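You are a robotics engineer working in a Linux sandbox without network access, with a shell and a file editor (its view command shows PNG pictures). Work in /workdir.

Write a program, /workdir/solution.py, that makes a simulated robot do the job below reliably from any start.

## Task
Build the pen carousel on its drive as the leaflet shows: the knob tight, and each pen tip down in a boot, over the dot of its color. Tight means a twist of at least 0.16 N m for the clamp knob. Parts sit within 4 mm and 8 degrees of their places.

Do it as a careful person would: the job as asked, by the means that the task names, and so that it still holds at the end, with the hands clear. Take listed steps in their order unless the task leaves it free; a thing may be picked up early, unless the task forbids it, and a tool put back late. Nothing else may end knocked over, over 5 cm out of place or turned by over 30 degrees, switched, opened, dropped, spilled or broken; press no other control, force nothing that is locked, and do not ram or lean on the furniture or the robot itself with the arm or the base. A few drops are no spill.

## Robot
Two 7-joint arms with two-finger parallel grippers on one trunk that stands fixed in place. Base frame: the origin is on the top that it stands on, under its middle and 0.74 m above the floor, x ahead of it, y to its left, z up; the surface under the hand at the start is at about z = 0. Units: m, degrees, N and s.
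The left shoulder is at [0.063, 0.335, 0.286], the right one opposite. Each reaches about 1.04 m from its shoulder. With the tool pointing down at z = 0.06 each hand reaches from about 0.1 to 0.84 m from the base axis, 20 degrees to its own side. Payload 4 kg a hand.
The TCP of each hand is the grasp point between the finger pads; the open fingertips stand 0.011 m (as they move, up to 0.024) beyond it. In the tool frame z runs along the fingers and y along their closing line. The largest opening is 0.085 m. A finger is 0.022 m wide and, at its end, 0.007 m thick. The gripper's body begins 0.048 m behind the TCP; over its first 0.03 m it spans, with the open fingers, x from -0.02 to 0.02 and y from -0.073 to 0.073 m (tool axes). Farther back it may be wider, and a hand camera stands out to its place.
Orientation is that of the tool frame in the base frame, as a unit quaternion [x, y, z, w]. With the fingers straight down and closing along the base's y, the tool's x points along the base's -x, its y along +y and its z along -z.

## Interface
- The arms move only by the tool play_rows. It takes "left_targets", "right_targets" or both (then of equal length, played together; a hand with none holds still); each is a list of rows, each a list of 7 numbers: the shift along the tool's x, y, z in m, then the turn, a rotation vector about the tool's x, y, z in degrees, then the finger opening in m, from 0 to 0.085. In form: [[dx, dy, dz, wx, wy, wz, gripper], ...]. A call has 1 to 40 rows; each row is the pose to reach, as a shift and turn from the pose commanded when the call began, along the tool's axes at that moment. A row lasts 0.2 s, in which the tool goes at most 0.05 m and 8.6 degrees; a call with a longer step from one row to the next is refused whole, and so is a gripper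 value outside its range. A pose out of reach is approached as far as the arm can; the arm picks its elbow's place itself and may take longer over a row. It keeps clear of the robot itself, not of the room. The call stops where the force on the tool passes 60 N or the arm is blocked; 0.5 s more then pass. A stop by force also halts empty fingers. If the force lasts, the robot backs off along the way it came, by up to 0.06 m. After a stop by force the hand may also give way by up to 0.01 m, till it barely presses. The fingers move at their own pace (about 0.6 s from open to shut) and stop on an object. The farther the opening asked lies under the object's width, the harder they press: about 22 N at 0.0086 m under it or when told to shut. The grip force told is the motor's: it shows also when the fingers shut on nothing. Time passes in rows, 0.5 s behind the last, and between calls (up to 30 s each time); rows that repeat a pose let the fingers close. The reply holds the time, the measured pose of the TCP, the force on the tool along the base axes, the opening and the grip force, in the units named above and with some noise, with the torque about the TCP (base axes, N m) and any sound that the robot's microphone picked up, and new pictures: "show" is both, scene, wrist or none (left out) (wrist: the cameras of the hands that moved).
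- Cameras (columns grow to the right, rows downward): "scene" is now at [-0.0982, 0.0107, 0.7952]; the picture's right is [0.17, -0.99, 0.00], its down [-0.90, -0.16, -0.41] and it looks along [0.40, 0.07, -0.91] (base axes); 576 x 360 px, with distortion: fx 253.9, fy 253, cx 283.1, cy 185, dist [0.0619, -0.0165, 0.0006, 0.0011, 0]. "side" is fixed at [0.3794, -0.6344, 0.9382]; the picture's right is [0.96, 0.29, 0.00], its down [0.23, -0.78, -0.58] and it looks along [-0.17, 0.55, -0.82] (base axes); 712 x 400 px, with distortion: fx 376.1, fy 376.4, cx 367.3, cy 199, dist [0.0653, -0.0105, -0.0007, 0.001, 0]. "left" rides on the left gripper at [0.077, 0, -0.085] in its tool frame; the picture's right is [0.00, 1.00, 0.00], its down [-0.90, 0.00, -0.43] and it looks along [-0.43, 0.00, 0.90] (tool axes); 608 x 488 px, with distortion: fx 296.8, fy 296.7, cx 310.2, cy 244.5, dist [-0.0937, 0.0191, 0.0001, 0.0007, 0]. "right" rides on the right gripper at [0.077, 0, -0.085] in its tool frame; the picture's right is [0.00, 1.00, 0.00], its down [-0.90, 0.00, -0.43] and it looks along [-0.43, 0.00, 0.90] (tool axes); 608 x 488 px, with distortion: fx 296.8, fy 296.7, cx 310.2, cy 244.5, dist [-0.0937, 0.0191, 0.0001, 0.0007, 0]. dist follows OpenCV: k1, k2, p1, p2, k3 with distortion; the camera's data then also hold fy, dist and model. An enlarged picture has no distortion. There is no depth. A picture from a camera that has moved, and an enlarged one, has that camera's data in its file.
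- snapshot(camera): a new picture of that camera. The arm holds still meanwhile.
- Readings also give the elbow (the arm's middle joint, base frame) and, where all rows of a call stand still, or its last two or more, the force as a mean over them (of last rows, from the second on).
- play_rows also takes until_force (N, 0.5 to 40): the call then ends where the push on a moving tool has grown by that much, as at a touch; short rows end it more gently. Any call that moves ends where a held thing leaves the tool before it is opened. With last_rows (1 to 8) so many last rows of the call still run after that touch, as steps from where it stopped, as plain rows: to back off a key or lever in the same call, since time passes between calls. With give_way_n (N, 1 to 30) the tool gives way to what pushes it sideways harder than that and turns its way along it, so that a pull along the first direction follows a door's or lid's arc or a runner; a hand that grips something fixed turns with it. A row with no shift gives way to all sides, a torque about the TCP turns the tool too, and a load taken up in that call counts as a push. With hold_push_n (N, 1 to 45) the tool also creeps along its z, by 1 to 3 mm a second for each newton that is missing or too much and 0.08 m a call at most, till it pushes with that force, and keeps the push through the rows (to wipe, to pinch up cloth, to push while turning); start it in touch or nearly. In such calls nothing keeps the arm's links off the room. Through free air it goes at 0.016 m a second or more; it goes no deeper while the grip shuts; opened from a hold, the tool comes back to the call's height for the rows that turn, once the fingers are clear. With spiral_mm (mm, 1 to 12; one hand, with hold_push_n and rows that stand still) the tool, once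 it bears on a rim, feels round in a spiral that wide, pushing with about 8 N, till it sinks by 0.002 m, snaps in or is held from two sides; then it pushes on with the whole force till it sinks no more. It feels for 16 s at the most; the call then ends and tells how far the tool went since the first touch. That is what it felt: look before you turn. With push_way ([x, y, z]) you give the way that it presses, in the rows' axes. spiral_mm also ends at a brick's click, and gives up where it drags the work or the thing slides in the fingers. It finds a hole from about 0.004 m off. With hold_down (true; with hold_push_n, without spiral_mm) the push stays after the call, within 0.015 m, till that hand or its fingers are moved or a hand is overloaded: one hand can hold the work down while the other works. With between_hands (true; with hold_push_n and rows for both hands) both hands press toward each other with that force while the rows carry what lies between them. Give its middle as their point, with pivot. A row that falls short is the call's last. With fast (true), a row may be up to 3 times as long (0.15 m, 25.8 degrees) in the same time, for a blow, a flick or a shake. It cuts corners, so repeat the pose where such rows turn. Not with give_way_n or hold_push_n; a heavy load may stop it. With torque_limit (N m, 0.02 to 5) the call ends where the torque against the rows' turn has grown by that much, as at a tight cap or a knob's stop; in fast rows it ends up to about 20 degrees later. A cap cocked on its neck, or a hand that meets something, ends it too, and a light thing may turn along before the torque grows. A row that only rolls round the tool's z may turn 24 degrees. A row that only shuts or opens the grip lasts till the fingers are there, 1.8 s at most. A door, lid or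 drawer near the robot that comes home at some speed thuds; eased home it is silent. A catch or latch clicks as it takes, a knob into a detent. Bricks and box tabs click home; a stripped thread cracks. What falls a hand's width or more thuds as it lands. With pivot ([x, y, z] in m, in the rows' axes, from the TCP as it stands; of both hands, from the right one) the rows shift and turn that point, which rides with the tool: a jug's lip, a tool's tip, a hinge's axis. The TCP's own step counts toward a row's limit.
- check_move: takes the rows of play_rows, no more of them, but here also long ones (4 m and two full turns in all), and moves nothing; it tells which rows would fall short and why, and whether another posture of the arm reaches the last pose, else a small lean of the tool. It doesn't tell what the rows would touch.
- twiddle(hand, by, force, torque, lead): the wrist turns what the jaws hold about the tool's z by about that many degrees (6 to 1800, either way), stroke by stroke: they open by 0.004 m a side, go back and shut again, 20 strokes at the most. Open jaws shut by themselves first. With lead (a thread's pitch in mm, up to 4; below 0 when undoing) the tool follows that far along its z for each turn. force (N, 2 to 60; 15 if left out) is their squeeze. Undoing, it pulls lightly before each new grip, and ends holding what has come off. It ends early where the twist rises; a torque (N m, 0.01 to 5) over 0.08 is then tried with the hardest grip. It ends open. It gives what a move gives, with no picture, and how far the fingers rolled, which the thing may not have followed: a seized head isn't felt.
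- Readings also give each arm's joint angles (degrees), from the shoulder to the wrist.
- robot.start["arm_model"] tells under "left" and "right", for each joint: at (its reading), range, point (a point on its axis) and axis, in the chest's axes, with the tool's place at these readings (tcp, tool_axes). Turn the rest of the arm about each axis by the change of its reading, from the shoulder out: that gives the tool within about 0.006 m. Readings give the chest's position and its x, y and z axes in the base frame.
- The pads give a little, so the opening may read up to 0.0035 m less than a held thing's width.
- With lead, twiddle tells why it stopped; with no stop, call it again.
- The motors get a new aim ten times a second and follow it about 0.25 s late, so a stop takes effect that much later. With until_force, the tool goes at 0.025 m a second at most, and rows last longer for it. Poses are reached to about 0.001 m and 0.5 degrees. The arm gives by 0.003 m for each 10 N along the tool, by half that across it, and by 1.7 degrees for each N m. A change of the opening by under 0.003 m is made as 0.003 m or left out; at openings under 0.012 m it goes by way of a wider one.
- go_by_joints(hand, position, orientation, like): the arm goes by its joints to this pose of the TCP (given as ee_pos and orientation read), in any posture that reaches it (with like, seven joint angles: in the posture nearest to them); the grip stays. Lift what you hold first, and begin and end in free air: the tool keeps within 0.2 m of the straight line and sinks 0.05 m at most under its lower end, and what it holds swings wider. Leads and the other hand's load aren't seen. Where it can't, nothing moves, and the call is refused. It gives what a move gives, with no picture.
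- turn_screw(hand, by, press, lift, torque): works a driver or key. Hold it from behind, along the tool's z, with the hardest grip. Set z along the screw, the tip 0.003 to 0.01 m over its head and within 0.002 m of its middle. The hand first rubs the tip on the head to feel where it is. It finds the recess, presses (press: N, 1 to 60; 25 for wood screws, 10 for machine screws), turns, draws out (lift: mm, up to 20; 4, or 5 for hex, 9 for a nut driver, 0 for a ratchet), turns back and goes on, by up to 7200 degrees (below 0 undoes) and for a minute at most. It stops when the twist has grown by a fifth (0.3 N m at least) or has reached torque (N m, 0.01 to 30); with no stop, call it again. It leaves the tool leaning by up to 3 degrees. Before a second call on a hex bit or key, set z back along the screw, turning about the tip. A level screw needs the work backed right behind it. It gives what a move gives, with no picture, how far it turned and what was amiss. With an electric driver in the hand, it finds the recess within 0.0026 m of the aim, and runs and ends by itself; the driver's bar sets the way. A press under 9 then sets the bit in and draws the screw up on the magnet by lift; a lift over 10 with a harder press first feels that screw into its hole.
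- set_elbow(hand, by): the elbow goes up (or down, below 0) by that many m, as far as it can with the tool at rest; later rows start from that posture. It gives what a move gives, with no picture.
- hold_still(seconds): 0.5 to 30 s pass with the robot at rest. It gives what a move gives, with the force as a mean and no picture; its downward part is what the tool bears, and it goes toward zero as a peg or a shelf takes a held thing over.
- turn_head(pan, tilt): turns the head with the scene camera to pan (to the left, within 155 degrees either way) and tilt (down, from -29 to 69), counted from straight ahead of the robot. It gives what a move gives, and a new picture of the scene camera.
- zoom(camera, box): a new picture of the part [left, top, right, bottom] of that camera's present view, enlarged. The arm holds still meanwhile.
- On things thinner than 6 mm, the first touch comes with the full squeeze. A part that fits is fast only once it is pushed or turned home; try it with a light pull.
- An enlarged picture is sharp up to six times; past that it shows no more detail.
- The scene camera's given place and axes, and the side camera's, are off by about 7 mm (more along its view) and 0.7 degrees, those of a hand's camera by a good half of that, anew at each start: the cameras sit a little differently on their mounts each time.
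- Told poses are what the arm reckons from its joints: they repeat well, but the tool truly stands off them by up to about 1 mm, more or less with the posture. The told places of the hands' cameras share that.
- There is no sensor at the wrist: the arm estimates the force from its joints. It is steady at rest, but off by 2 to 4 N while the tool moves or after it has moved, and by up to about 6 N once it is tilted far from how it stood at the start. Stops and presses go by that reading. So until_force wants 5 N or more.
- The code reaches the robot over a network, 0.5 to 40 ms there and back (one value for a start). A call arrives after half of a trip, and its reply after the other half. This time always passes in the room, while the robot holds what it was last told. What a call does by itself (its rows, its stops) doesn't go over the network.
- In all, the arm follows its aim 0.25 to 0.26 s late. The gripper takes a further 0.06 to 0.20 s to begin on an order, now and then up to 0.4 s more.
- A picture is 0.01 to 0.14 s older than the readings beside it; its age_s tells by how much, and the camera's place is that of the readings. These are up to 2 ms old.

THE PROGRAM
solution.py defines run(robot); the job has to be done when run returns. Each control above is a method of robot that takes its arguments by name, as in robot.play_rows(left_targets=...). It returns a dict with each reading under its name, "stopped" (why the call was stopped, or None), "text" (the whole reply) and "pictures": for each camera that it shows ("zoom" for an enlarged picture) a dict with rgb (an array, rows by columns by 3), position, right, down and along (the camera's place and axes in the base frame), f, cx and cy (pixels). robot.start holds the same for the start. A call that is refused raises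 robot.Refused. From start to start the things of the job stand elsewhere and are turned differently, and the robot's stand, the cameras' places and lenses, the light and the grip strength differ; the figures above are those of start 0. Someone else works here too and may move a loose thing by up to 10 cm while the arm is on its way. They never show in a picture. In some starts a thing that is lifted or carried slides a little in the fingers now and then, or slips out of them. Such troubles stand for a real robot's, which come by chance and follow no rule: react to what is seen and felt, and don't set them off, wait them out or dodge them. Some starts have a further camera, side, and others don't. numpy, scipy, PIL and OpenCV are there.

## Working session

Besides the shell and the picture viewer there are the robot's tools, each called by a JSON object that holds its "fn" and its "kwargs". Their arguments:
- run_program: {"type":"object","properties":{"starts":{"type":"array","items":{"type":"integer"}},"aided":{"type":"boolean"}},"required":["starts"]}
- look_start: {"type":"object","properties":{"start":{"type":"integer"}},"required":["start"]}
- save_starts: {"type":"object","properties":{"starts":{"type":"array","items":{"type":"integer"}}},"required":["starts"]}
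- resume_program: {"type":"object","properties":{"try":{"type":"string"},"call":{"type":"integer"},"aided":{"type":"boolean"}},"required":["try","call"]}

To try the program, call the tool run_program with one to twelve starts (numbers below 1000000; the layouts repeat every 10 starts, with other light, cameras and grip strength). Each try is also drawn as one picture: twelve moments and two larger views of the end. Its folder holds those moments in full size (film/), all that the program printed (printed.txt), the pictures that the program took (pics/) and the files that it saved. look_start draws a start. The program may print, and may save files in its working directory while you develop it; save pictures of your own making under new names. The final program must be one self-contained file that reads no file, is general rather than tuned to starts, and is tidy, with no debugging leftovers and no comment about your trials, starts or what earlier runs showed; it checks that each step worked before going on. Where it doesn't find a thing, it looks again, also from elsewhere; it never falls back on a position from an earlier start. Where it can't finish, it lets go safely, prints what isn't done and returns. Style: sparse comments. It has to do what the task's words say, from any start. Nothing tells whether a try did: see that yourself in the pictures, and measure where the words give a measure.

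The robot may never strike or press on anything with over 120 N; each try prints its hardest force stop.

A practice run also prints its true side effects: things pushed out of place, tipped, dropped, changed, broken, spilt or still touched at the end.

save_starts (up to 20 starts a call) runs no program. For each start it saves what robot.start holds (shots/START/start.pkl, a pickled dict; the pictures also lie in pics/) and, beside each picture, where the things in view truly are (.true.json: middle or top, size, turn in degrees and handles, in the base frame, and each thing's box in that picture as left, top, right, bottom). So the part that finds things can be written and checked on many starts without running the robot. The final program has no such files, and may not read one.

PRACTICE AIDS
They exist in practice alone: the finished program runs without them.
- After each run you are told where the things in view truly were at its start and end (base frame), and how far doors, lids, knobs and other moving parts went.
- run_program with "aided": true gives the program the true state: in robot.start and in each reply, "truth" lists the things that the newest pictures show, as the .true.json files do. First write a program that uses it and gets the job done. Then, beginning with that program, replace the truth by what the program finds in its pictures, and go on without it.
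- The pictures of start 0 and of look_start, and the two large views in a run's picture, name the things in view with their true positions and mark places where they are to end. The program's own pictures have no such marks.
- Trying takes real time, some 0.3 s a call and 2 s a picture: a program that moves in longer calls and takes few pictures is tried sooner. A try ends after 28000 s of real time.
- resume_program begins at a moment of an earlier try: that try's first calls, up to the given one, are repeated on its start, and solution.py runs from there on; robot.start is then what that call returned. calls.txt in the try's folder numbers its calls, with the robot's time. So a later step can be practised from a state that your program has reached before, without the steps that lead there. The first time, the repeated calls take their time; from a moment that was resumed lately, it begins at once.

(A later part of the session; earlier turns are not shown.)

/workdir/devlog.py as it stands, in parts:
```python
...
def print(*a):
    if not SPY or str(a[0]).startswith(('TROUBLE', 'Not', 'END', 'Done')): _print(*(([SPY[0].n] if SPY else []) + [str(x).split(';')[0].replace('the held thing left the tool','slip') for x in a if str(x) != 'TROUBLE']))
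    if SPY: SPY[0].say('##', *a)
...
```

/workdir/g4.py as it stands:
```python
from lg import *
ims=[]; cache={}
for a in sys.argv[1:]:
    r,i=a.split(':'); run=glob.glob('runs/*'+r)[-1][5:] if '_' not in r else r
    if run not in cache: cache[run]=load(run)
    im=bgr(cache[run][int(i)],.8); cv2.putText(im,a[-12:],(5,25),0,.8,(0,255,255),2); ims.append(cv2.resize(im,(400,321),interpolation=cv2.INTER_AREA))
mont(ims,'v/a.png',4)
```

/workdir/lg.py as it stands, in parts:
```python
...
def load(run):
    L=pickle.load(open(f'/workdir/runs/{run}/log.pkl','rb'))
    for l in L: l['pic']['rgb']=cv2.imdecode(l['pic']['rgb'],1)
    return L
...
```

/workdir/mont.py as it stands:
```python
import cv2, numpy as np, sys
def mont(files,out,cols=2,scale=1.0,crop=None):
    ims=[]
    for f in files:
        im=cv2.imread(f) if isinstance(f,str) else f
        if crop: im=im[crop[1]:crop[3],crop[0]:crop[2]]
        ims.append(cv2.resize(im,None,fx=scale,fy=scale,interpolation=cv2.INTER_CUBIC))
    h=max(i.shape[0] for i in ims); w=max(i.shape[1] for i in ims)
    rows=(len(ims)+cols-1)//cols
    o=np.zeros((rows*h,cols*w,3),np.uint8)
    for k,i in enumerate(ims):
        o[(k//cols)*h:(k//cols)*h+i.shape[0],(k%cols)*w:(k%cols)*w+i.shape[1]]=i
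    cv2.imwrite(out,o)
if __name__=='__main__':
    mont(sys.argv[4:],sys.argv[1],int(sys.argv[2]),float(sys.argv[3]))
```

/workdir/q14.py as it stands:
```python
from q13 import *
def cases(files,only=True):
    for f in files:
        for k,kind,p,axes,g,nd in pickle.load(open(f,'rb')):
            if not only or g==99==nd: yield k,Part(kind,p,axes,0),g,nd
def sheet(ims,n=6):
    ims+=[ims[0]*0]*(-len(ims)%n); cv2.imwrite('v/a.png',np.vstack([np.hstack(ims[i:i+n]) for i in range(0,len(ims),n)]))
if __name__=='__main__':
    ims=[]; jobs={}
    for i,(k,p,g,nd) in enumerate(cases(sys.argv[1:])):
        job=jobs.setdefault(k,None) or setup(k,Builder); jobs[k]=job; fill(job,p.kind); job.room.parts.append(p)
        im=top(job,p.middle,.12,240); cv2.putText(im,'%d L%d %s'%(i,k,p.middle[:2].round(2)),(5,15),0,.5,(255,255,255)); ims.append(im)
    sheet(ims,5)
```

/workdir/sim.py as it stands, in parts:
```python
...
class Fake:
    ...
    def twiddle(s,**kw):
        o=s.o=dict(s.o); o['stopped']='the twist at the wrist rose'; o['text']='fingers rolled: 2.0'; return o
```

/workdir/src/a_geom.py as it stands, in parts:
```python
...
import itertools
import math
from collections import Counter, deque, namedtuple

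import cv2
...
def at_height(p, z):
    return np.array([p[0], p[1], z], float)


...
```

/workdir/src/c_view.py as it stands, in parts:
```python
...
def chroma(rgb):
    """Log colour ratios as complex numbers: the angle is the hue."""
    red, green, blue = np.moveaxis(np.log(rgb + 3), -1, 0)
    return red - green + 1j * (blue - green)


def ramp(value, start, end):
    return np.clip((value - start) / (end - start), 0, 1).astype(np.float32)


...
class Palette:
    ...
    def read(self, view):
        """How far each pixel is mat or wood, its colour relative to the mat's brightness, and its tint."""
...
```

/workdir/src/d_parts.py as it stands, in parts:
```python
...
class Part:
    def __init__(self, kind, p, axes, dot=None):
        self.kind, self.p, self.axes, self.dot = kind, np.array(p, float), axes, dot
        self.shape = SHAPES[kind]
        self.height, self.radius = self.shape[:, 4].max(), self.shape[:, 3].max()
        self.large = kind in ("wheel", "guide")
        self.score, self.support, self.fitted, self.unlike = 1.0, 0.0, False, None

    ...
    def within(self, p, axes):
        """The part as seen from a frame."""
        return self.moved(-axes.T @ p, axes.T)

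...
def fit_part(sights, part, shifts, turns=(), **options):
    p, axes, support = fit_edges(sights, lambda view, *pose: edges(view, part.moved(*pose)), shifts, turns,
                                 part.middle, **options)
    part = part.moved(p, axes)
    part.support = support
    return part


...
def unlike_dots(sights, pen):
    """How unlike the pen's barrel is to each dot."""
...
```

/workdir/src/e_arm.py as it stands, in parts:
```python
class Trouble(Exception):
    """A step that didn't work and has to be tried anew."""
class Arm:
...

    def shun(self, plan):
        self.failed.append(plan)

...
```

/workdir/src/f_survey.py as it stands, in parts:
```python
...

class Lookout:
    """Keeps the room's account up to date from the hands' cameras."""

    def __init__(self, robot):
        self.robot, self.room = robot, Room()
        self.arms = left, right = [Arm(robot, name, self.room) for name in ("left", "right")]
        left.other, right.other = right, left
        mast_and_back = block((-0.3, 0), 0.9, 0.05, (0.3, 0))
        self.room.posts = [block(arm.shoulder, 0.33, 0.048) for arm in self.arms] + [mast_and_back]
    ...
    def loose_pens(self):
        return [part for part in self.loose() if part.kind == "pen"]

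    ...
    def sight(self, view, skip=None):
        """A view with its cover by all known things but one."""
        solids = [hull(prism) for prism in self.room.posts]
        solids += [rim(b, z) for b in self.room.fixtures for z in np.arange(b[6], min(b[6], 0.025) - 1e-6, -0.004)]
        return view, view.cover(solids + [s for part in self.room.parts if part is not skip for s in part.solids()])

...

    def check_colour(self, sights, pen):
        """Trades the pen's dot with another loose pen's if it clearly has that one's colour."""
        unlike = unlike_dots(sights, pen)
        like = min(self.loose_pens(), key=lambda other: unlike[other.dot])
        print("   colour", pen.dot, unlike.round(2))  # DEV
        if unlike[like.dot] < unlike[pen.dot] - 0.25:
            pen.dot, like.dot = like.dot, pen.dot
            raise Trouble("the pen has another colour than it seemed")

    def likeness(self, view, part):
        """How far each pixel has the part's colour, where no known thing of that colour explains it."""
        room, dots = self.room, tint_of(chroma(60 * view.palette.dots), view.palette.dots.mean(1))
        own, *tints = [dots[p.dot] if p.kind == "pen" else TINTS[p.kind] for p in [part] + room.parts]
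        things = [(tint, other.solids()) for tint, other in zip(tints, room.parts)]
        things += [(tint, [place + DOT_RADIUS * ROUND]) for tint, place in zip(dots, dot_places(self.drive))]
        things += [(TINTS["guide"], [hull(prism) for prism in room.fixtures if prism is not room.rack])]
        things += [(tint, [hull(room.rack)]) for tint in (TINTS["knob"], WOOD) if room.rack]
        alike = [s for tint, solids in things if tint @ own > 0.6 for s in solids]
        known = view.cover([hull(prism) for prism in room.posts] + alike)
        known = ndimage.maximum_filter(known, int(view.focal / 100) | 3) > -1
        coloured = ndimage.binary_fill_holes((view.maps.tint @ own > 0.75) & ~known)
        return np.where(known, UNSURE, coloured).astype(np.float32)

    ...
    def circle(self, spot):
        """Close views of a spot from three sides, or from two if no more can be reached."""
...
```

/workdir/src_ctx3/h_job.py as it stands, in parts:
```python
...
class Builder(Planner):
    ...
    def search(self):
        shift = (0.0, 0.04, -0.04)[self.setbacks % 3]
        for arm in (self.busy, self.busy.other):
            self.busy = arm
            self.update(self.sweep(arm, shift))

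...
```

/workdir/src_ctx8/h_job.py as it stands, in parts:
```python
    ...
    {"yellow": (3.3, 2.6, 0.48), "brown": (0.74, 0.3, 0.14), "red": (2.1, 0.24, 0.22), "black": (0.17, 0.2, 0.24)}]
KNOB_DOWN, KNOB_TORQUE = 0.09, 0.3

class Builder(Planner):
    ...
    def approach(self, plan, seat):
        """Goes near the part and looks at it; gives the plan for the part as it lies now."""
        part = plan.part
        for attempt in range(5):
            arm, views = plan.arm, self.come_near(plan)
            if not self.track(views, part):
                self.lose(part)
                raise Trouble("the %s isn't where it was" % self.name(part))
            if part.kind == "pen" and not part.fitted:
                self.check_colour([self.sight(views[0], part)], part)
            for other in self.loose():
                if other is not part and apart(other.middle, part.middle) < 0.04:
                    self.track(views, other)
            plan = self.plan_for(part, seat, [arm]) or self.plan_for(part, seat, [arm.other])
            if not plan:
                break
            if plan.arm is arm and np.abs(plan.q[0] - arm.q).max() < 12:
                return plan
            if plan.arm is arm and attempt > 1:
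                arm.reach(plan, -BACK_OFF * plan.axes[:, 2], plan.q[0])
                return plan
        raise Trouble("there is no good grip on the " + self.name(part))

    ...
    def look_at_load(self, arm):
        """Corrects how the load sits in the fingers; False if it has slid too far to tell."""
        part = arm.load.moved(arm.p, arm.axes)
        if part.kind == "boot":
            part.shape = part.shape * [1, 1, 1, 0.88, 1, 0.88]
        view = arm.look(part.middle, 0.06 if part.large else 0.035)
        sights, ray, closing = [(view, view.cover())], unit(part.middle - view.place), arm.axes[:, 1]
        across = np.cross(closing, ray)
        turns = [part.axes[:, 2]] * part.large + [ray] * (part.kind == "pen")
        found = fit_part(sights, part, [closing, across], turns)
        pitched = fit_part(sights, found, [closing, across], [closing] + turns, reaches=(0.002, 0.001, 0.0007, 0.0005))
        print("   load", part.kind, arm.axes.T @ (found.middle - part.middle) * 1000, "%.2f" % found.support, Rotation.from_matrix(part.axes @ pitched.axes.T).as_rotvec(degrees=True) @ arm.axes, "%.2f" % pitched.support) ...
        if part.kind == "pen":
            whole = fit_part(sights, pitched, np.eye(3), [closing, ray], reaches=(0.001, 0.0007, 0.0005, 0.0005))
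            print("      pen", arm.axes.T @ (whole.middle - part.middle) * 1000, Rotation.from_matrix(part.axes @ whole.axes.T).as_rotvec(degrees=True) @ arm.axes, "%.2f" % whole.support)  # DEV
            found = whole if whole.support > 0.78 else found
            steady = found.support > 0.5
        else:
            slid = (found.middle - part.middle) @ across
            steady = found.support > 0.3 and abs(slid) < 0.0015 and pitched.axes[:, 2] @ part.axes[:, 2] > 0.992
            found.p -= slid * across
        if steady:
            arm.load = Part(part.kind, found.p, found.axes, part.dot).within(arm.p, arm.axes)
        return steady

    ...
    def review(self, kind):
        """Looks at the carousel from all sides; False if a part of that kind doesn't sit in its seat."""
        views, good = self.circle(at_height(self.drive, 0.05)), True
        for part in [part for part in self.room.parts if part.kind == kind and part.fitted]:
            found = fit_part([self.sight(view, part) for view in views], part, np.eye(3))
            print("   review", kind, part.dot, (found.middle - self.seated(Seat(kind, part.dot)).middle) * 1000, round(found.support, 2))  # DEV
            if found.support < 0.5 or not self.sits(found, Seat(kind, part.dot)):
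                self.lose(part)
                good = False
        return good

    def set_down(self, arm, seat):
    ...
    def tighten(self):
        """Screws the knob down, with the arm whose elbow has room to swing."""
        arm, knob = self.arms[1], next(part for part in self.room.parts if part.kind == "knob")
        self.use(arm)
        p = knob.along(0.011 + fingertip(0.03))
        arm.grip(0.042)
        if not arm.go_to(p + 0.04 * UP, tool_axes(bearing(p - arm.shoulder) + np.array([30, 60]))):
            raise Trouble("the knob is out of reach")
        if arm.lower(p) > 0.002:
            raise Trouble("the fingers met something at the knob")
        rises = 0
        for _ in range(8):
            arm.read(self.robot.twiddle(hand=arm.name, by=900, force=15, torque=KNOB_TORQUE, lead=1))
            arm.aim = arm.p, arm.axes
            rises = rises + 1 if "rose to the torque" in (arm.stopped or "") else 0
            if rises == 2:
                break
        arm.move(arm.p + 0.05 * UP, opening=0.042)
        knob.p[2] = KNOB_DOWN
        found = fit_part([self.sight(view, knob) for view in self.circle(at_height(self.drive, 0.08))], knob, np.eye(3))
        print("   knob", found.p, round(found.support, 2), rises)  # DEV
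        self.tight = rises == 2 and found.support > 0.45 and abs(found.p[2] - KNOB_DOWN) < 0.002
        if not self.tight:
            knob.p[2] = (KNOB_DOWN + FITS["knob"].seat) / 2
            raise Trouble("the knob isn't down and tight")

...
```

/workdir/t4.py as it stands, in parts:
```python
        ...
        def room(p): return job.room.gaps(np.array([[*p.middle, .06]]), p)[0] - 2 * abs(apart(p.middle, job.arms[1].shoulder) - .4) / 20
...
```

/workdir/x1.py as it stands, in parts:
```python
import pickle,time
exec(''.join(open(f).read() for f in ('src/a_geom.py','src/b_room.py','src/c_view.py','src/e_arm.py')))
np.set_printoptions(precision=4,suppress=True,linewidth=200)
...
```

```bash
cd /workdir && cat > q21.py <<'E'
from lg import *
D=[d for d in pickle.load(open('v/colours.pkl','rb')) if d[1]!='survey' and d[3] is not None]
def mm(colour, others, wv=0, lo=.3,hi=.7,wb=.5,ws=.4):
    a, b = chroma(60 * np.asarray(colour)), chroma(60 * np.asarray(others))
    hue = np.abs(np.angle(a / (b + 1e-6))) * np.minimum(np.minimum(np.abs(a), np.abs(b)), 1)
    brightness = np.log((np.max(colour) + 0.15) / (np.max(others, -1) + 0.15))
    return np.sqrt((1.5 * hue) ** 2 + (ws * (np.abs(a) - np.abs(b))) ** 2 + (wb * brightness) ** 2+(wv*(ramp(np.abs(a),lo,hi)-ramp(np.abs(b),lo,hi)))**2)
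N='pu or br ye bk re gr bl'.split()
for kind in ('close','seated'):
    for k in range(8):
        X=[d for d in D if d[1]==kind and d[2]==k]; s=np.array([abs(chroma(60*d[3])) for d in X]); b=np.array([d[3].max()/d[4][k].max() for d in X]); h=np.array([np.angle(chroma(60*d[3])/chroma(60*d[4][k])) for d in X])
        print(kind,N[k],len(X),'sat',np.percentile(s,[0,5,50,95,100]).round(2),'dot %.2f'%np.median([abs(chroma(60*d[4][k])) for d in X]),'br',np.percentile(b,[0,5,50,95,100]).round(2),'hue',np.percentile(h,[0,50,100]).round(2))
    for kw in ({},dict(wv=.8),dict(wv=.8,lo=.35,hi=.8)):
        M=sorted((round(float(np.delete(u,d[2]).min()-u[d[2]]),2),N[d[2]]+'>'+N[np.argsort(np.where(np.arange(8)==d[2],9,u))[0]],d[0][1:3]+'.'+d[0][9:],d[5]) for d in D if d[1]==kind for u in [mm(d[3],d[4],**kw)])
        print(kw,M[:9])
E
python3 q21.py
```

```text
close pu 90 sat [0.99 1.13 1.59 2.24 2.56] dot 1.94 br [0.33 0.68 1.02 1.41 2.21] hue [-0.04  0.02  0.1 ]
close or 104 sat [0.86 1.11 1.63 2.09 2.23] dot 1.87 br [0.6  0.77 1.03 1.14 1.38] hue [-0.13  0.03  0.39]
close br 137 sat [0.45 0.64 1.03 1.25 1.34] dot 1.01 br [0.57 0.82 1.15 1.52 1.84] hue [-0.26 -0.03  0.29]
close ye 81 sat [0.75 1.16 1.81 2.38 2.57] dot 1.54 br [0.46 0.76 0.92 1.15 1.45] hue [-0.06 -0.02  0.11]
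close bk 99 sat [0.   0.02 0.1  0.18 0.26] dot 0.12 br [0.19 0.31 0.82 1.68 2.65] hue [-3.03 -0.1   3.08]
close re 78 sat [1.31 1.48 2.04 2.49 2.56] dot 1.73 br [0.6  0.74 1.07 1.28 1.52] hue [-0.1  -0.02  0.07]
close gr 80 sat [1.05 1.17 1.76 2.34 2.49] dot 1.65 br [0.51 0.72 0.97 1.5  1.75] hue [-0.06  0.02  0.19]
close bl 72 sat [0.06 1.13 1.48 1.89 2.02] dot 1.60 br [0.13 0.6  0.99 1.26 1.32] hue [-0.39 -0.04  0.13]
{} [(-0.94, 'bl>bk', '30.39', 145), (-0.25, 'bl>bk', '30.39', 142), (-0.19, 'bl>bk', '30.39', 144), (-0.09, 'or>br', '28.117', 111), (-0.08, 'or>br', '27.95', 93), (-0.05, 'or>br', '27.93', 82), (-0.02, 'or>br', '27.97', 114), (-0.0, 'or>br', '28.117', 106), (0.02, 'br>or', '30.24', 39)]
{'wv': 0.8} [(-1.21, 'bl>bk', '30.39', 145), (-0.08, 'or>br', '27.95', 93), (-0.06, 'or>br', '28.117', 111), (-0.05, 'or>br', '27.93', 82), (-0.02, 'or>br', '27.97', 114), (0.01, 'or>br', '28.117', 106), (0.02, 'br>or', '30.24', 39), (0.03, 'or>br', '27.97', 120), (0.03, 'or>br', '27.97', 128)]
{'wv': 0.8, 'lo': 0.35, 'hi': 0.8} [(-1.21, 'bl>bk', '30.39', 145), (-0.08, 'or>br', '27.95', 93), (-0.05, 'or>br', '27.93', 82), (-0.02, 'br>or', '30.24', 39), (-0.02, 'or>br', '27.97', 114), (0.02, 'or>br', '28.117', 111), (0.03, 'or>br', '27.97', 120), (0.03, 'or>br', '27.97', 128), (0.03, 'or>br', '30.27', 28)]
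seated pu 96 sat [1.01 1.36 1.87 2.15 2.35] dot 1.96 br [0.28 0.36 0.63 1.03 1.2 ] hue [-0.05  0.01  0.11]
seated or 96 sat [1.33 1.47 1.76 2.09 2.25] dot 1.85 br [0.28 0.33 0.86 1.51 2.13] hue [-0.13  0.06  0.49]
seated br 96 sat [0.4  0.48 0.86 1.19 1.27] dot 0.88 br [0.14 0.19 0.66 2.58 3.62] hue [-0.29  0.04  0.53]
seated ye 96 sat [1.3  1.5  1.79 2.28 2.42] dot 1.50 br [0.13 0.19 0.48 2.5  3.84] hue [-0.06 -0.    0.13]
seated bk 96 sat [0.02 0.03 0.09 0.19 0.27] dot 0.13 br [0.1  0.13 0.4  2.93 5.3 ] hue [-3.14  1.16  3.09]
seated re 96 sat [1.3  1.4  1.81 2.31 2.54] dot 1.72 br [0.16 0.19 0.49 2.37 2.58] hue [-0.15 -0.04  0.07]
seated gr 96 sat [0.92 1.12 1.79 2.21 2.46] dot 1.67 br [0.12 0.15 0.57 1.22 1.31] hue [-0.04  0.1   0.23]
seated bl 96 sat [1.   1.18 1.47 1.89 2.04] dot 1.65 br [0.14 0.17 0.65 1.49 1.95] hue [-0.63 -0.13  0.07]
{} [(-0.75, 'bl>bk', '22.87', 159), (-0.7, 'bl>bk', '28.110', 187), (-0.69, 'bl>bk', '22.89', 129), (-0.66, 'bl>bk', '27.91', 126), (-0.66, 'bl>bk', '28.104', 130), (-0.65, 'bl>bk', '28.117', 141), (-0.61, 'bl>bk', '22.86', 146), (-0.61, 'bl>bk', '28.105', 170), (-0.58, 'bl>bk', '27.92', 125)]
{'wv': 0.8} [(-0.48, 'or>br', '28.102', 129), (-0.42, 'br>or', '27.84', 133), (-0.42, 'or>br', '30.39', 186), (-0.39, 'or>br', '22.86', 147), (-0.39, 'or>br', '22.89', 128), (-0.39, 'or>br', '27.97', 176), (-0.36, 'or>br', '30.21', 208), (-0.32, 'or>br', '27.98', 122), (-0.3, 'or>br', '28.100', 132)]
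{'wv': 0.8, 'lo': 0.35, 'hi': 0.8} [(-0.45, 'or>br', '28.102', 129), (-0.42, 'br>or', '27.84', 133), (-0.41, 'or>br', '30.39', 186), (-0.39, 'or>br', '22.86', 147), (-0.39, 'or>br', '22.89', 128), (-0.39, 'or>br', '27.97', 176), (-0.36, 'or>br', '30.21', 208), (-0.33, 'br>bk', '27.97', 176), (-0.32, 'or>br', '27.98', 122)]
```

```bash
cd /workdir && cat >> q21.py <<'E'
S=[d for d in pickle.load(open('v/colours.pkl','rb')) if d[1]=='survey']
M=sorted((round(float(a[3][b[2]]+b[3][a[2]]-a[3][a[2]]-b[3][b[2]]),2),N[a[2]]+N[b[2]],a[0]) for a in S for b in S if a[0]==b[0] and a[2]<b[2]); print('PAIR survey',M[:6])
for kind in ('close','seated'):
  for kw in ({},dict(wv=.8)):
    U=[(d[0],d[2],mm(d[3],d[4],**kw),d[5]) for d in D if d[1]==kind and (d[0],d[5])!=('030_start39',145)]
    if kind=='seated': U=[(r,k,np.mean([u[2] for u in U if u[:2]==(r,k)],0),0) for r,k in {u[:2] for u in U}]
    M=sorted((round(float(a[2][b[1]]+b[2][a[1]]-a[2][a[1]]-b[2][b[1]]),2),N[a[1]]+N[b[1]],a[0][1:3]+'.'+a[0][9:],a[3],b[3]) for a in U for b in U if a[0]==b[0] and a[1]<b[1]); print('PAIR',kind,kw,M[:6])
E
python3 q21.py | grep PAIR; python3 g4.py 028_start117:111 027_start95:93 027_start93:82 030_start24:39
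```

```text
PAIR survey [(0.42, 'brbk', '030_start20'), (0.52, 'orbr', '022_start83'), (0.55, 'orbr', '030_start39'), (0.57, 'orbr', '027_start93'), (0.67, 'orbr', '022_start89'), (0.7, 'orbr', '028_start119')]
PAIR close {} [(0.11, 'orbr', '28.117', 111, 135), (0.19, 'orbr', '28.117', 106, 135), (0.28, 'orbr', '28.117', 104, 135), (0.4, 'orbr', '28.117', 111, 134), (0.41, 'brbk', '30.39', 44, 182), (0.43, 'brbk', '30.20', 18, 147)]
PAIR close {'wv': 0.8} [(0.11, 'orbr', '28.117', 111, 135), (0.18, 'orbr', '28.117', 106, 135), (0.28, 'orbr', '28.117', 104, 135), (0.42, 'orbr', '28.117', 111, 134), (0.43, 'orbr', '27.93', 82, 95), (0.47, 'orbr', '27.95', 93, 102)]
PAIR seated {} [(0.27, 'brbk', '30.39', 0, 0), (0.3, 'brbk', '30.20', 0, 0), (0.37, 'brbk', '28.119', 0, 0), (0.38, 'brbk', '27.96', 0, 0), (0.42, 'brbk', '27.98', 0, 0), (0.47, 'brbk', '22.86', 0, 0)]
PAIR seated {'wv': 0.8} [(0.62, 'orbr', '27.96', 0, 0), (0.63, 'orbr', '30.22', 0, 0), (0.66, 'orbr', '27.84', 0, 0), (0.68, 'orbr', '30.20', 0, 0), (0.69, 'orbr', '27.95', 0, 0), (0.7, 'orbr', '30.36', 0, 0)]
```

View /workdir/v/a.png

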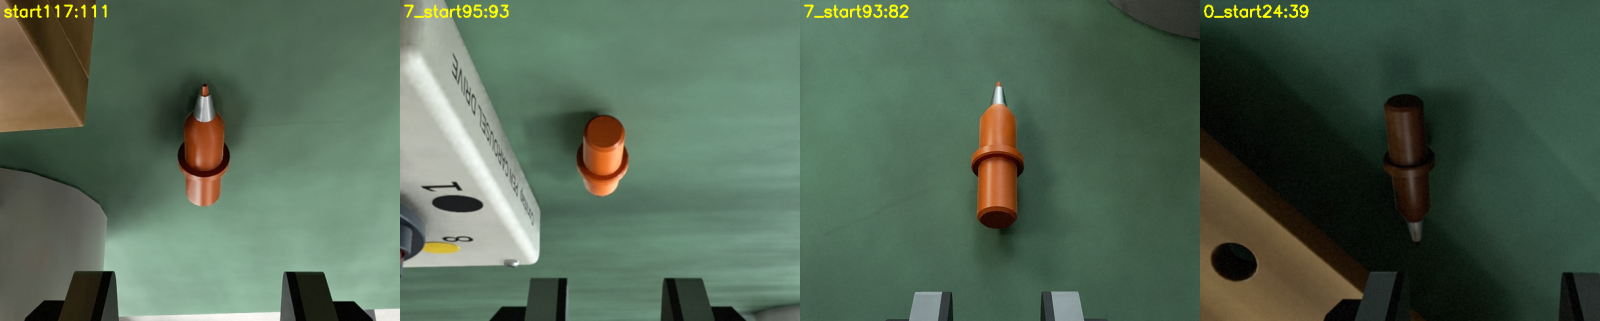

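```bash
cd /workdir && cat > q22.py <<'E'
exec(open('q21.py').read().split("for kind in")[0])
def amp(colour,others,e=.1,wb=.5,wv=.8):
    a, b = chroma(60 * np.asarray(colour)), chroma(60 * np.asarray(others))
    hue = np.abs(np.angle(a / (b + 1e-6))) * np.minimum(np.minimum(np.abs(a), np.abs(b)), 1)
    br=np.log((np.ptp(colour)+e)/(np.ptp(others,axis=-1)+e))
    return np.sqrt((1.5*hue)**2+(wb*br)**2+(wv*(ramp(np.abs(a),.25,.6)-ramp(np.abs(b),.25,.6)))**2)
V={'old':mm,'v.8':lambda c,o:mm(c,o,wv=.8),'v.8 s0':lambda c,o:mm(c,o,wv=1,ws=0,lo=.25,hi=.6),'v.8 s.2':lambda c,o:mm(c,o,wv=.8,ws=.2,lo=.25,hi=.6),'amp':amp,'amp1':lambda c,o:amp(c,o,wv=1.2)}
for name,f in V.items():
  print(name)
  for kind in ('close','seated'):
    U=[(d[0],d[2],f(d[3],d[4]),d[5]) for d in D if d[1]==kind and (d[0],d[5])!=('030_start39',145)]
    if kind=='seated': U=[(r,k,np.mean([u[2] for u in U if u[:2]==(r,k)],0),0) for r,k in {u[:2] for u in U}]
    M=sorted((round(float(a[2][b[1]]+b[2][a[1]]-a[2][a[1]]-b[2][b[1]]),2),N[a[1]]+N[b[1]]) for a in U for b in U if a[0]==b[0] and a[1]<b[1])
    S=sorted((round(float(np.delete(u[2],u[1]).min()-u[2][u[1]]),2),N[u[1]]+N[np.argmin(np.where(np.arange(8)==u[1],9,u[2]))]) for u in U)
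    print('  ',kind,'pair',*['%s %s'%m for m in M[:5]],'| single',*['%s %s'%m for m in S[:5]],'| own max %.2f'%max(u[2][u[1]] for u in U))
E
python3 q22.py
```

```text
old
   close pair 0.11 orbr 0.19 orbr 0.28 orbr 0.4 orbr 0.41 brbk | single -0.25 blbk -0.19 blbk -0.09 orbr -0.08 orbr -0.05 orbr | own max 0.76
   seated pair 0.27 brbk 0.3 brbk 0.37 brbk 0.38 brbk 0.42 brbk | single 0.03 blbk 0.08 blbk 0.1 brbk 0.11 brbk 0.12 blbk | own max 0.66
v.8
   close pair 0.11 orbr 0.18 orbr 0.28 orbr 0.42 orbr 0.43 orbr | single -0.08 orbr -0.06 orbr -0.05 orbr -0.02 orbr 0.01 orbr | own max 0.76
   seated pair 0.62 orbr 0.63 orbr 0.66 orbr 0.68 orbr 0.69 orbr | single 0.17 orbr 0.18 orbr 0.24 orbr 0.25 orbr 0.26 orbr | own max 0.66
v.8 s0
   close pair 0.19 orbr 0.3 orbr 0.31 orbr 0.37 orbr 0.37 orbr | single -0.1 orbr -0.08 orbr 0.01 orbr 0.02 bror 0.08 brre | own max 0.75
   seated pair 0.38 orbr 0.39 orbr 0.43 orbr 0.45 orbr 0.47 orbr | single 0.0 orbr 0.07 orbr 0.08 orbr 0.08 orbr 0.12 orbr | own max 0.66
v.8 s.2
   close pair 0.17 orbr 0.27 orbr 0.33 orbr 0.38 orbr 0.4 orbr | single -0.1 orbr -0.08 orbr 0.0 orbr 0.02 bror 0.06 orbr | own max 0.75
   seated pair 0.46 orbr 0.47 orbr 0.51 orbr 0.52 orbr 0.56 orbr | single 0.07 orbr 0.11 orbr 0.13 orbr 0.14 orbr 0.15 orbr | own max 0.66
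amp
   close pair 0.31 orbr 0.43 orbr 0.45 orbr 0.52 orbr 0.52 orbr | single -0.04 bror -0.04 orbr -0.01 orbr 0.04 orbr 0.1 orbr | own max 0.78
   seated pair 0.57 orbr 0.58 orbr 0.63 orbr 0.64 orbr 0.66 orbr | single 0.14 orbr 0.15 orbr 0.17 orbr 0.2 orbr 0.2 orbr | own max 0.67
amp1
   close pair 0.31 orbr 0.43 orbr 0.45 orbr 0.52 orbr 0.52 orbr | single -0.04 bror -0.04 orbr -0.01 orbr 0.04 orbr 0.1 orbr | own max 0.78
   seated pair 0.57 orbr 0.58 orbr 0.62 orbr 0.63 orbr 0.66 orbr | single 0.14 orbr 0.15 orbr 0.17 orbr 0.2 orbr 0.2 orbr | own max 0.67
```

```bash
cd /workdir && cp -r src src_ctx9 && python3 - <<'E'
import re
def sub(f,a,b):
    s=open(f).read(); assert s.count(a)==1,(f,a,s.count(a)); open(f,'w').write(s.replace(a,b))
sub('src/c_view.py','''    brightness = np.log((np.max(colour) + 0.15) / (np.max(others, -1) + 0.15))
    return np.sqrt((1.5 * hue) ** 2 + (0.4 * (np.abs(a) - np.abs(b))) ** 2 + (0.5 * brightness) ** 2)
''','''    strength = np.log((np.ptp(colour) + 0.1) / (np.ptp(others, axis=-1) + 0.1))
    vivid = ramp(np.abs(a), 0.25, 0.6) - ramp(np.abs(b), 0.25, 0.6)
    return np.sqrt((1.5 * hue) ** 2 + (0.5 * strength) ** 2 + (0.8 * vivid) ** 2)
''')
sub('src/d_parts.py','1.0, 0.0, False, None','1.0, 0.0, False, np.zeros(8)')
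s=open('src/f_survey.py').read(); i=s.index('    def check_colour'); j=s.index('    def likeness')
s=s[:i]+s[j:]
s=s.replace('''class Lookout:''','''def trade_dots(pens):
    """Shares out these pens' dots anew where their colours clearly call for it; True if any pen got another."""
    dots = [pen.dot for pen in pens]
    cost = np.array([pen.unlike[dots] for pen in pens]) - 0.08 * np.eye(len(pens))
    print("   colour", dots, np.diag(cost).round(2) + 0.08)  # DEV
    trades = [(pens[i], dots[j]) for i, j in zip(*linear_sum_assignment(cost)) if i != j]
    for pen, dot in trades:
        pen.dot, pen.fitted = dot, False
    return bool(trades)


class Lookout:''')
open('src/f_survey.py','w').write(s)
sub('src/h_job.py','''                self.check_colour([self.sight(views[0], part)], part)
''','''                part.unlike = unlike_dots([self.sight(views[0], part)], part)
                if trade_dots(self.loose_pens()):
                    raise Trouble("a pen has another colour than it seemed")
''')
sub('src/h_job.py','''            arm.load = Part(part.kind, found.p, found.axes, part.dot).within(arm.p, arm.axes)
''','''            found.shape = arm.load.shape
            arm.load = found.within(arm.p, arm.axes)
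''')
sub('src/h_job.py','''        """Looks at the carousel from all sides; False if a part of that kind doesn't sit in its seat."""
        views, good = self.circle(at_height(self.drive, 0.05)), True
        for part in [part for part in self.room.parts if part.kind == kind and part.fitted]:
            found = fit_part([self.sight(view, part) for view in views], part, np.eye(3))
''','''        """Looks at the carousel from all sides; False if a part of that kind doesn't sit in its own seat."""
        views, good = self.circle(at_height(self.drive, 0.05)), True
        parts = [part for part in self.room.parts if part.kind == kind and part.fitted]
        for part in parts:
            sights = [self.sight(view, part) for view in views]
            found, part.unlike = fit_part(sights, part, np.eye(3)), unlike_dots(sights, part)
''')
sub('src/h_job.py','''                good = False
        return good
''','''                good = False
        return good and not (kind == "pen" and trade_dots(parts))
''')
E
grep -h -m1 -B3 -A12 "turns too hard" runs/030_start21/calls.txt | cut -c1-300 | head -20; grep -n "stopped" devlog.py | cut -c1-80
```

```text
34:                      (len(rows), np.round(np.array(rows[-1])[[0, 1, 2, 6]] *
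35:                      *[l for l in o['text'].split('\n') if l and not l.start
```

View /workdir/start0/pics/000_side.png

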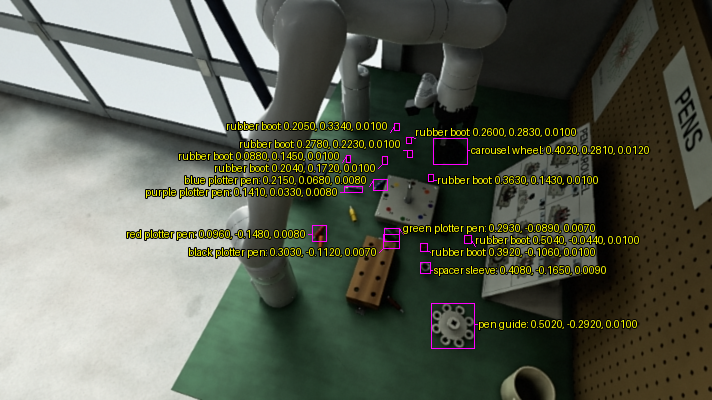

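```bash
cd /workdir && python3 - <<'E'
def sub(f,a,b):
    s=open(f).read(); assert s.count(a)==1,(f,a,s.count(a)); open(f,'w').write(s.replace(a,b))
sub('src/a_geom.py','import math\n','import math\nimport re\n')
sub('src/e_arm.py','''    def shun(self, plan):''','''    def twist(self, torque):
        """Screws on what lies between the fingers; gives the torque that stopped it, or 0."""
        reply = self.robot.twiddle(hand=self.name, by=900, force=15, torque=torque, lead=1)
        self.read(reply)
        self.aim = self.p, self.axes
        slipping = re.search(r"at about ([\\d.]+) N m", reply["text"])
        return float(slipping[1]) if slipping else torque * ("rose to the torque" in (self.stopped or ""))

    def shun(self, plan):''')
sub('src/h_job.py','''        rises = 0
        for _ in range(8):
            arm.read(self.robot.twiddle(hand=arm.name, by=900, force=15, torque=KNOB_TORQUE, lead=1))
            arm.aim = arm.p, arm.axes
            rises = rises + 1 if "rose to the torque" in (arm.stopped or "") else 0
            if rises == 2:
                break
''','''        stops = 0
        for _ in range(8):
            stops += arm.twist(KNOB_TORQUE) > TIGHT
            if stops == 2:
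                break
''')
sub('src/h_job.py','round(found.support, 2), rises)','round(found.support, 2), stops)')
sub('src/h_job.py','self.tight = rises == 2','self.tight = stops == 2')
sub('src/h_job.py','KNOB_DOWN, KNOB_TORQUE = 0.09, 0.3','KNOB_DOWN, KNOB_TORQUE, TIGHT = 0.09, 0.3, 0.2')
E
for d in runs/02[278]_* runs/030_*; do grep -h -A3 "take pen" $d/trace.txt 2>/dev/null| grep -E "4\.0\]\) *$" | sed -E 's/.* w [0-9.]+ ([0-9.]+) .*/\1/' | sort -n | awk '{a[NR]=$1} END{printf "%s ", a[int(NR/2)+1]}'; done; echo
python3 - <<'E'
import cv2,numpy as np
ims=[]
import glob
for k in (0,1,2,4,5,6):
    f=f'/workdir/shots/{k}/pics/000_side.png'
    g=glob.glob(f'/workdir/shots/{k}/pics/*side.png') or glob.glob(f'/workdir/shots/{k}/pics/*scene.png')
    a=cv2.imread(g[0]); print(g[0],a.shape); ims.append(cv2.resize(a,(712,400)))
cv2.imwrite('/workdir/v/a.png',np.vstack([np.hstack(ims[i:i+2]) for i in (0,2,4)]))
E
```

```text
25.4 28.4 21.4 17.7 15.9 16.7 21.0 14.2 26.1 20.3 14.4 26.5 14.0 13.2 19.9 23.5 28.9  19.8 21.6 18.1 26.8 18.0 27.1 0.2 23.0 18.1 14.9 17.5 13.4 22.4 16.6 27.2 0.2 29.0 25.4 
/workdir/shots/0/pics/000_side.png (400, 712, 3)
/workdir/shots/1/pics/000_side.png (400, 712, 3)
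/workdir/shots/2/pics/000_side.png (400, 712, 3)
/workdir/shots/4/pics/000_side.png (400, 712, 3)
/workdir/shots/5/pics/000_side.png (400, 712, 3)
/workdir/shots/6/pics/000_side.png (400, 712, 3)
```

View /workdir/v/a.png

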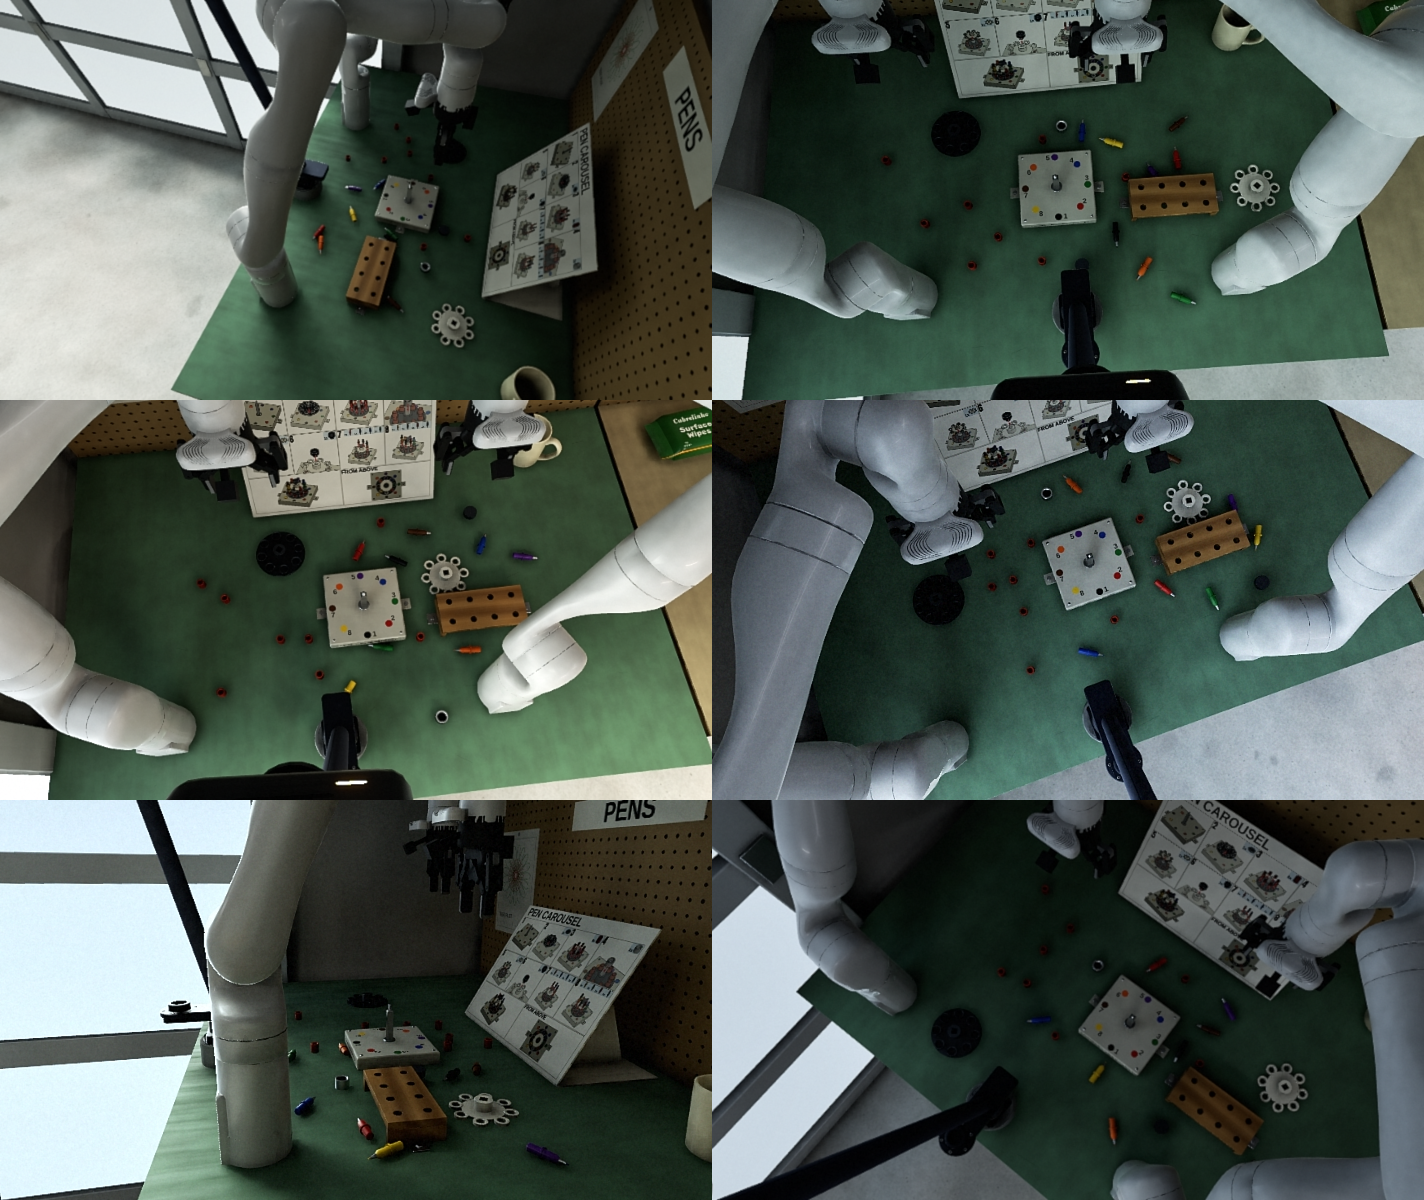

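```bash
cd /workdir && python3 - <<'E'
import json,numpy as np,cv2
for k,pts in ((5,[(556,284),(660,129),(466,212),(532,107)]),(0,[(482,297),(597,269),(497,175),(590,124)])):
    c=json.load(open(f'shots/{k}/pics/000_side.json'))
    K=np.array([[c['f'],0,c['cx']],[0,c.get('fy',c['f']),c['cy']],[0,0,1]]); R=np.array([c['right'],c['down'],c['along']]).T; o=np.array(c['position'])
    u=cv2.undistortPoints(np.array(pts,float)[:,None],K,np.array(c['dist']))[:,0]; r=np.c_[u,np.ones(4)]@R.T
    for b,t in ((0,1),(2,3)):
        B=o+r[b]*(-o[2]/r[b,2]); T=o+r[t]*((B[1]-o[1])/r[t,1]); print(k,B.round(3),T.round(3),np.degrees(np.arctan2(T[0]-B[0],T[2])).round())
E
cat q17.py | head -40; cat x9.py | head -30
```

```text
5 [ 0.562 -0.229  0.   ] [ 0.713 -0.229  0.261] 30.0
5 [0.566 0.189 0.   ] [0.718 0.189 0.256] 31.0
0 [ 0.558 -0.208  0.   ] [ 0.707 -0.208  0.263] 30.0
0 [0.557 0.21  0.   ] [0.712 0.21  0.257] 31.0
# coverage with the placement seen in the real layouts. q17.py kind N seed layouts
from q14 import *
def strew2(job,kind,rng):
    r=job.room; rack=r.rack; drive=r.fixtures[0]
    legs=[block(np.array(rack[:2])+[0,s*.085],.03,0,(.005,.042),90) for s in(-1,1)]
    while True:
        c=np.array([rack[0]+.04,rack[1]+.09,0]) if kind in('pen','knob','sleeve','guide') else at_height(job.drive,0)+[0,.1,0]
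        c=c+.3*np.sqrt(rng.uniform())*heading(rng.uniform(0,360)); way=rng.uniform(0,360)
        p=Part('pen',c+.0082*UP-.0275*heading(way),lying(way),0) if kind=='pen' else Part(kind,c,rot('z',way))
        pts=np.vstack(p.solids()); rad=0 if kind=='pen' else p.radius-.008
        if c[0]<0 or r.free_radius(c)<.035+rad or min(outside(b,c) for b in r.posts)<.035+rad or min(outside(b,c) for b in (rack,drive))<.008+rad: continue
        if min(outside(b,pts).min() for b in legs+[b for b in r.fixtures if b is not rack or kind!='pen'])<.0005: continue
        return p
if __name__=='__main__':
    kind,n,seed=sys.argv[1],int(sys.argv[2]),int(sys.argv[3]); rng=np.random.default_rng(seed); out=[]; t=time.time(); N=0
    for k in map(int,sys.argv[4:]):
        job=setup(k,Builder); fill(job,kind); r=job.room
        for i in range(n):
            p=strew2(job,kind,rng); N+=1; c=p.middle
            if min(outside(b,c) for b in (r.rack,r.fixtures[0]))>.04+p.radius and min(outside(b,c) for b in r.posts)>.16 and r.free_radius(c)>.08: continue
            r.parts.append(p); g=job.grips(p,job.arms,[p])
            if not g or g[0].cost>4:
                nd=job.plan_nudge(p,job.arms) if not g else None
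                out.append((k,p.kind,p.p,p.axes,g[0].cost if g else 99,nd.cost if nd else 99))
            r.parts.remove(p)
    print(kind,N,'hard',len(out),'no grip',sum(o[4]==99 for o in out),'nothing',sum(o[4]==99==o[5] for o in out),'%.0fs'%(time.time()-t))
    pickle.dump(out,open(f'v/hard_{kind}{seed}.pkl','wb'))
# offline planner check over saved rooms
from lg import *
from sim import Fake
def setup(k,cls):
    job=cls(Fake(k)); 
    for arm in job.arms: job.park(arm)
    d=pickle.load(open(f'v/room{k}.pkl','rb')); r=job.room
    r.fixtures,r.wall,r.to_unknown,r.unknown_top=d['fixtures'],d['wall'],d['to_unknown'],.3; job.drive,job.flats=d['drive'],d['flats']
    r.parts=[]; r.rack=next(b for b in r.fixtures if b[6]==RACK_TOP)
    if r.fixtures[1][6]>.1: r.fixtures[1:2]=[block(job.drive, 0.09, 0, (0.006, 0.006), job.flats), block(job.drive, 0.102, 0.003)]
    for kind,p,axes,dot in d['parts']:
        x=Part(kind,p,axes); x.dot=dot; r.parts.append(x)
    return job
def tilt(a): return np.degrees(np.arctan2(a[2,0],-a[2,2]))
SEATS=[Seat('wheel',None)]+[Seat('boot',k) for k in range(8)]+[Seat(n,None) for n in('sleeve','guide','knob')]+[Seat('pen',k) for k in(1,0,7,6,3,2,5,4)]
if __name__=='__main__':
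  for k in map(int,sys.argv[1:]):
    job=setup(k,Planner); print('layout',k)
    for seat in SEATS:
        t=time.time()
        part=next(p for p in job.room.parts if p.kind==seat.kind and not p.fitted and (p.kind!='pen' or p.dot==seat.dot))
        plan=job.plan_grip(part,seat,job.arms); s='NONE'
        if plan:
            load=part.moved(-plan.axes.T@plan.p,plan.axes.T); on=job.placing(plan.arm,load,seat,plan.width,plan.q[2],part)
            s='%s c%.1f t%.0f w%.0f o%.0f'%(plan.arm.name[0],plan.cost,tilt(plan.axes),plan.width*1e3,plan.opening*1e3)
            if on: s+=' -> c%.1f az%.0f t%.0f'%(on.cost,wrap(bearing(on.axes[:,0])-45*(seat.dot or 0)),tilt(on.axes))
            else:
                job.room.parts.remove(part); plan.arm.p,plan.arm.q,keep=plan.p+CARRY*UP,plan.q[2],(plan.arm.p,plan.arm.q)
                lay=job.laying(plan.arm,load,seat,plan.width); plan.arm.p,plan.arm.q=keep; job.room.parts.append(part)
                s+=' RELAY '+('c%.1f %s'%(lay.cost,lay.part.middle.round(2)) if lay else 'NONE')
```

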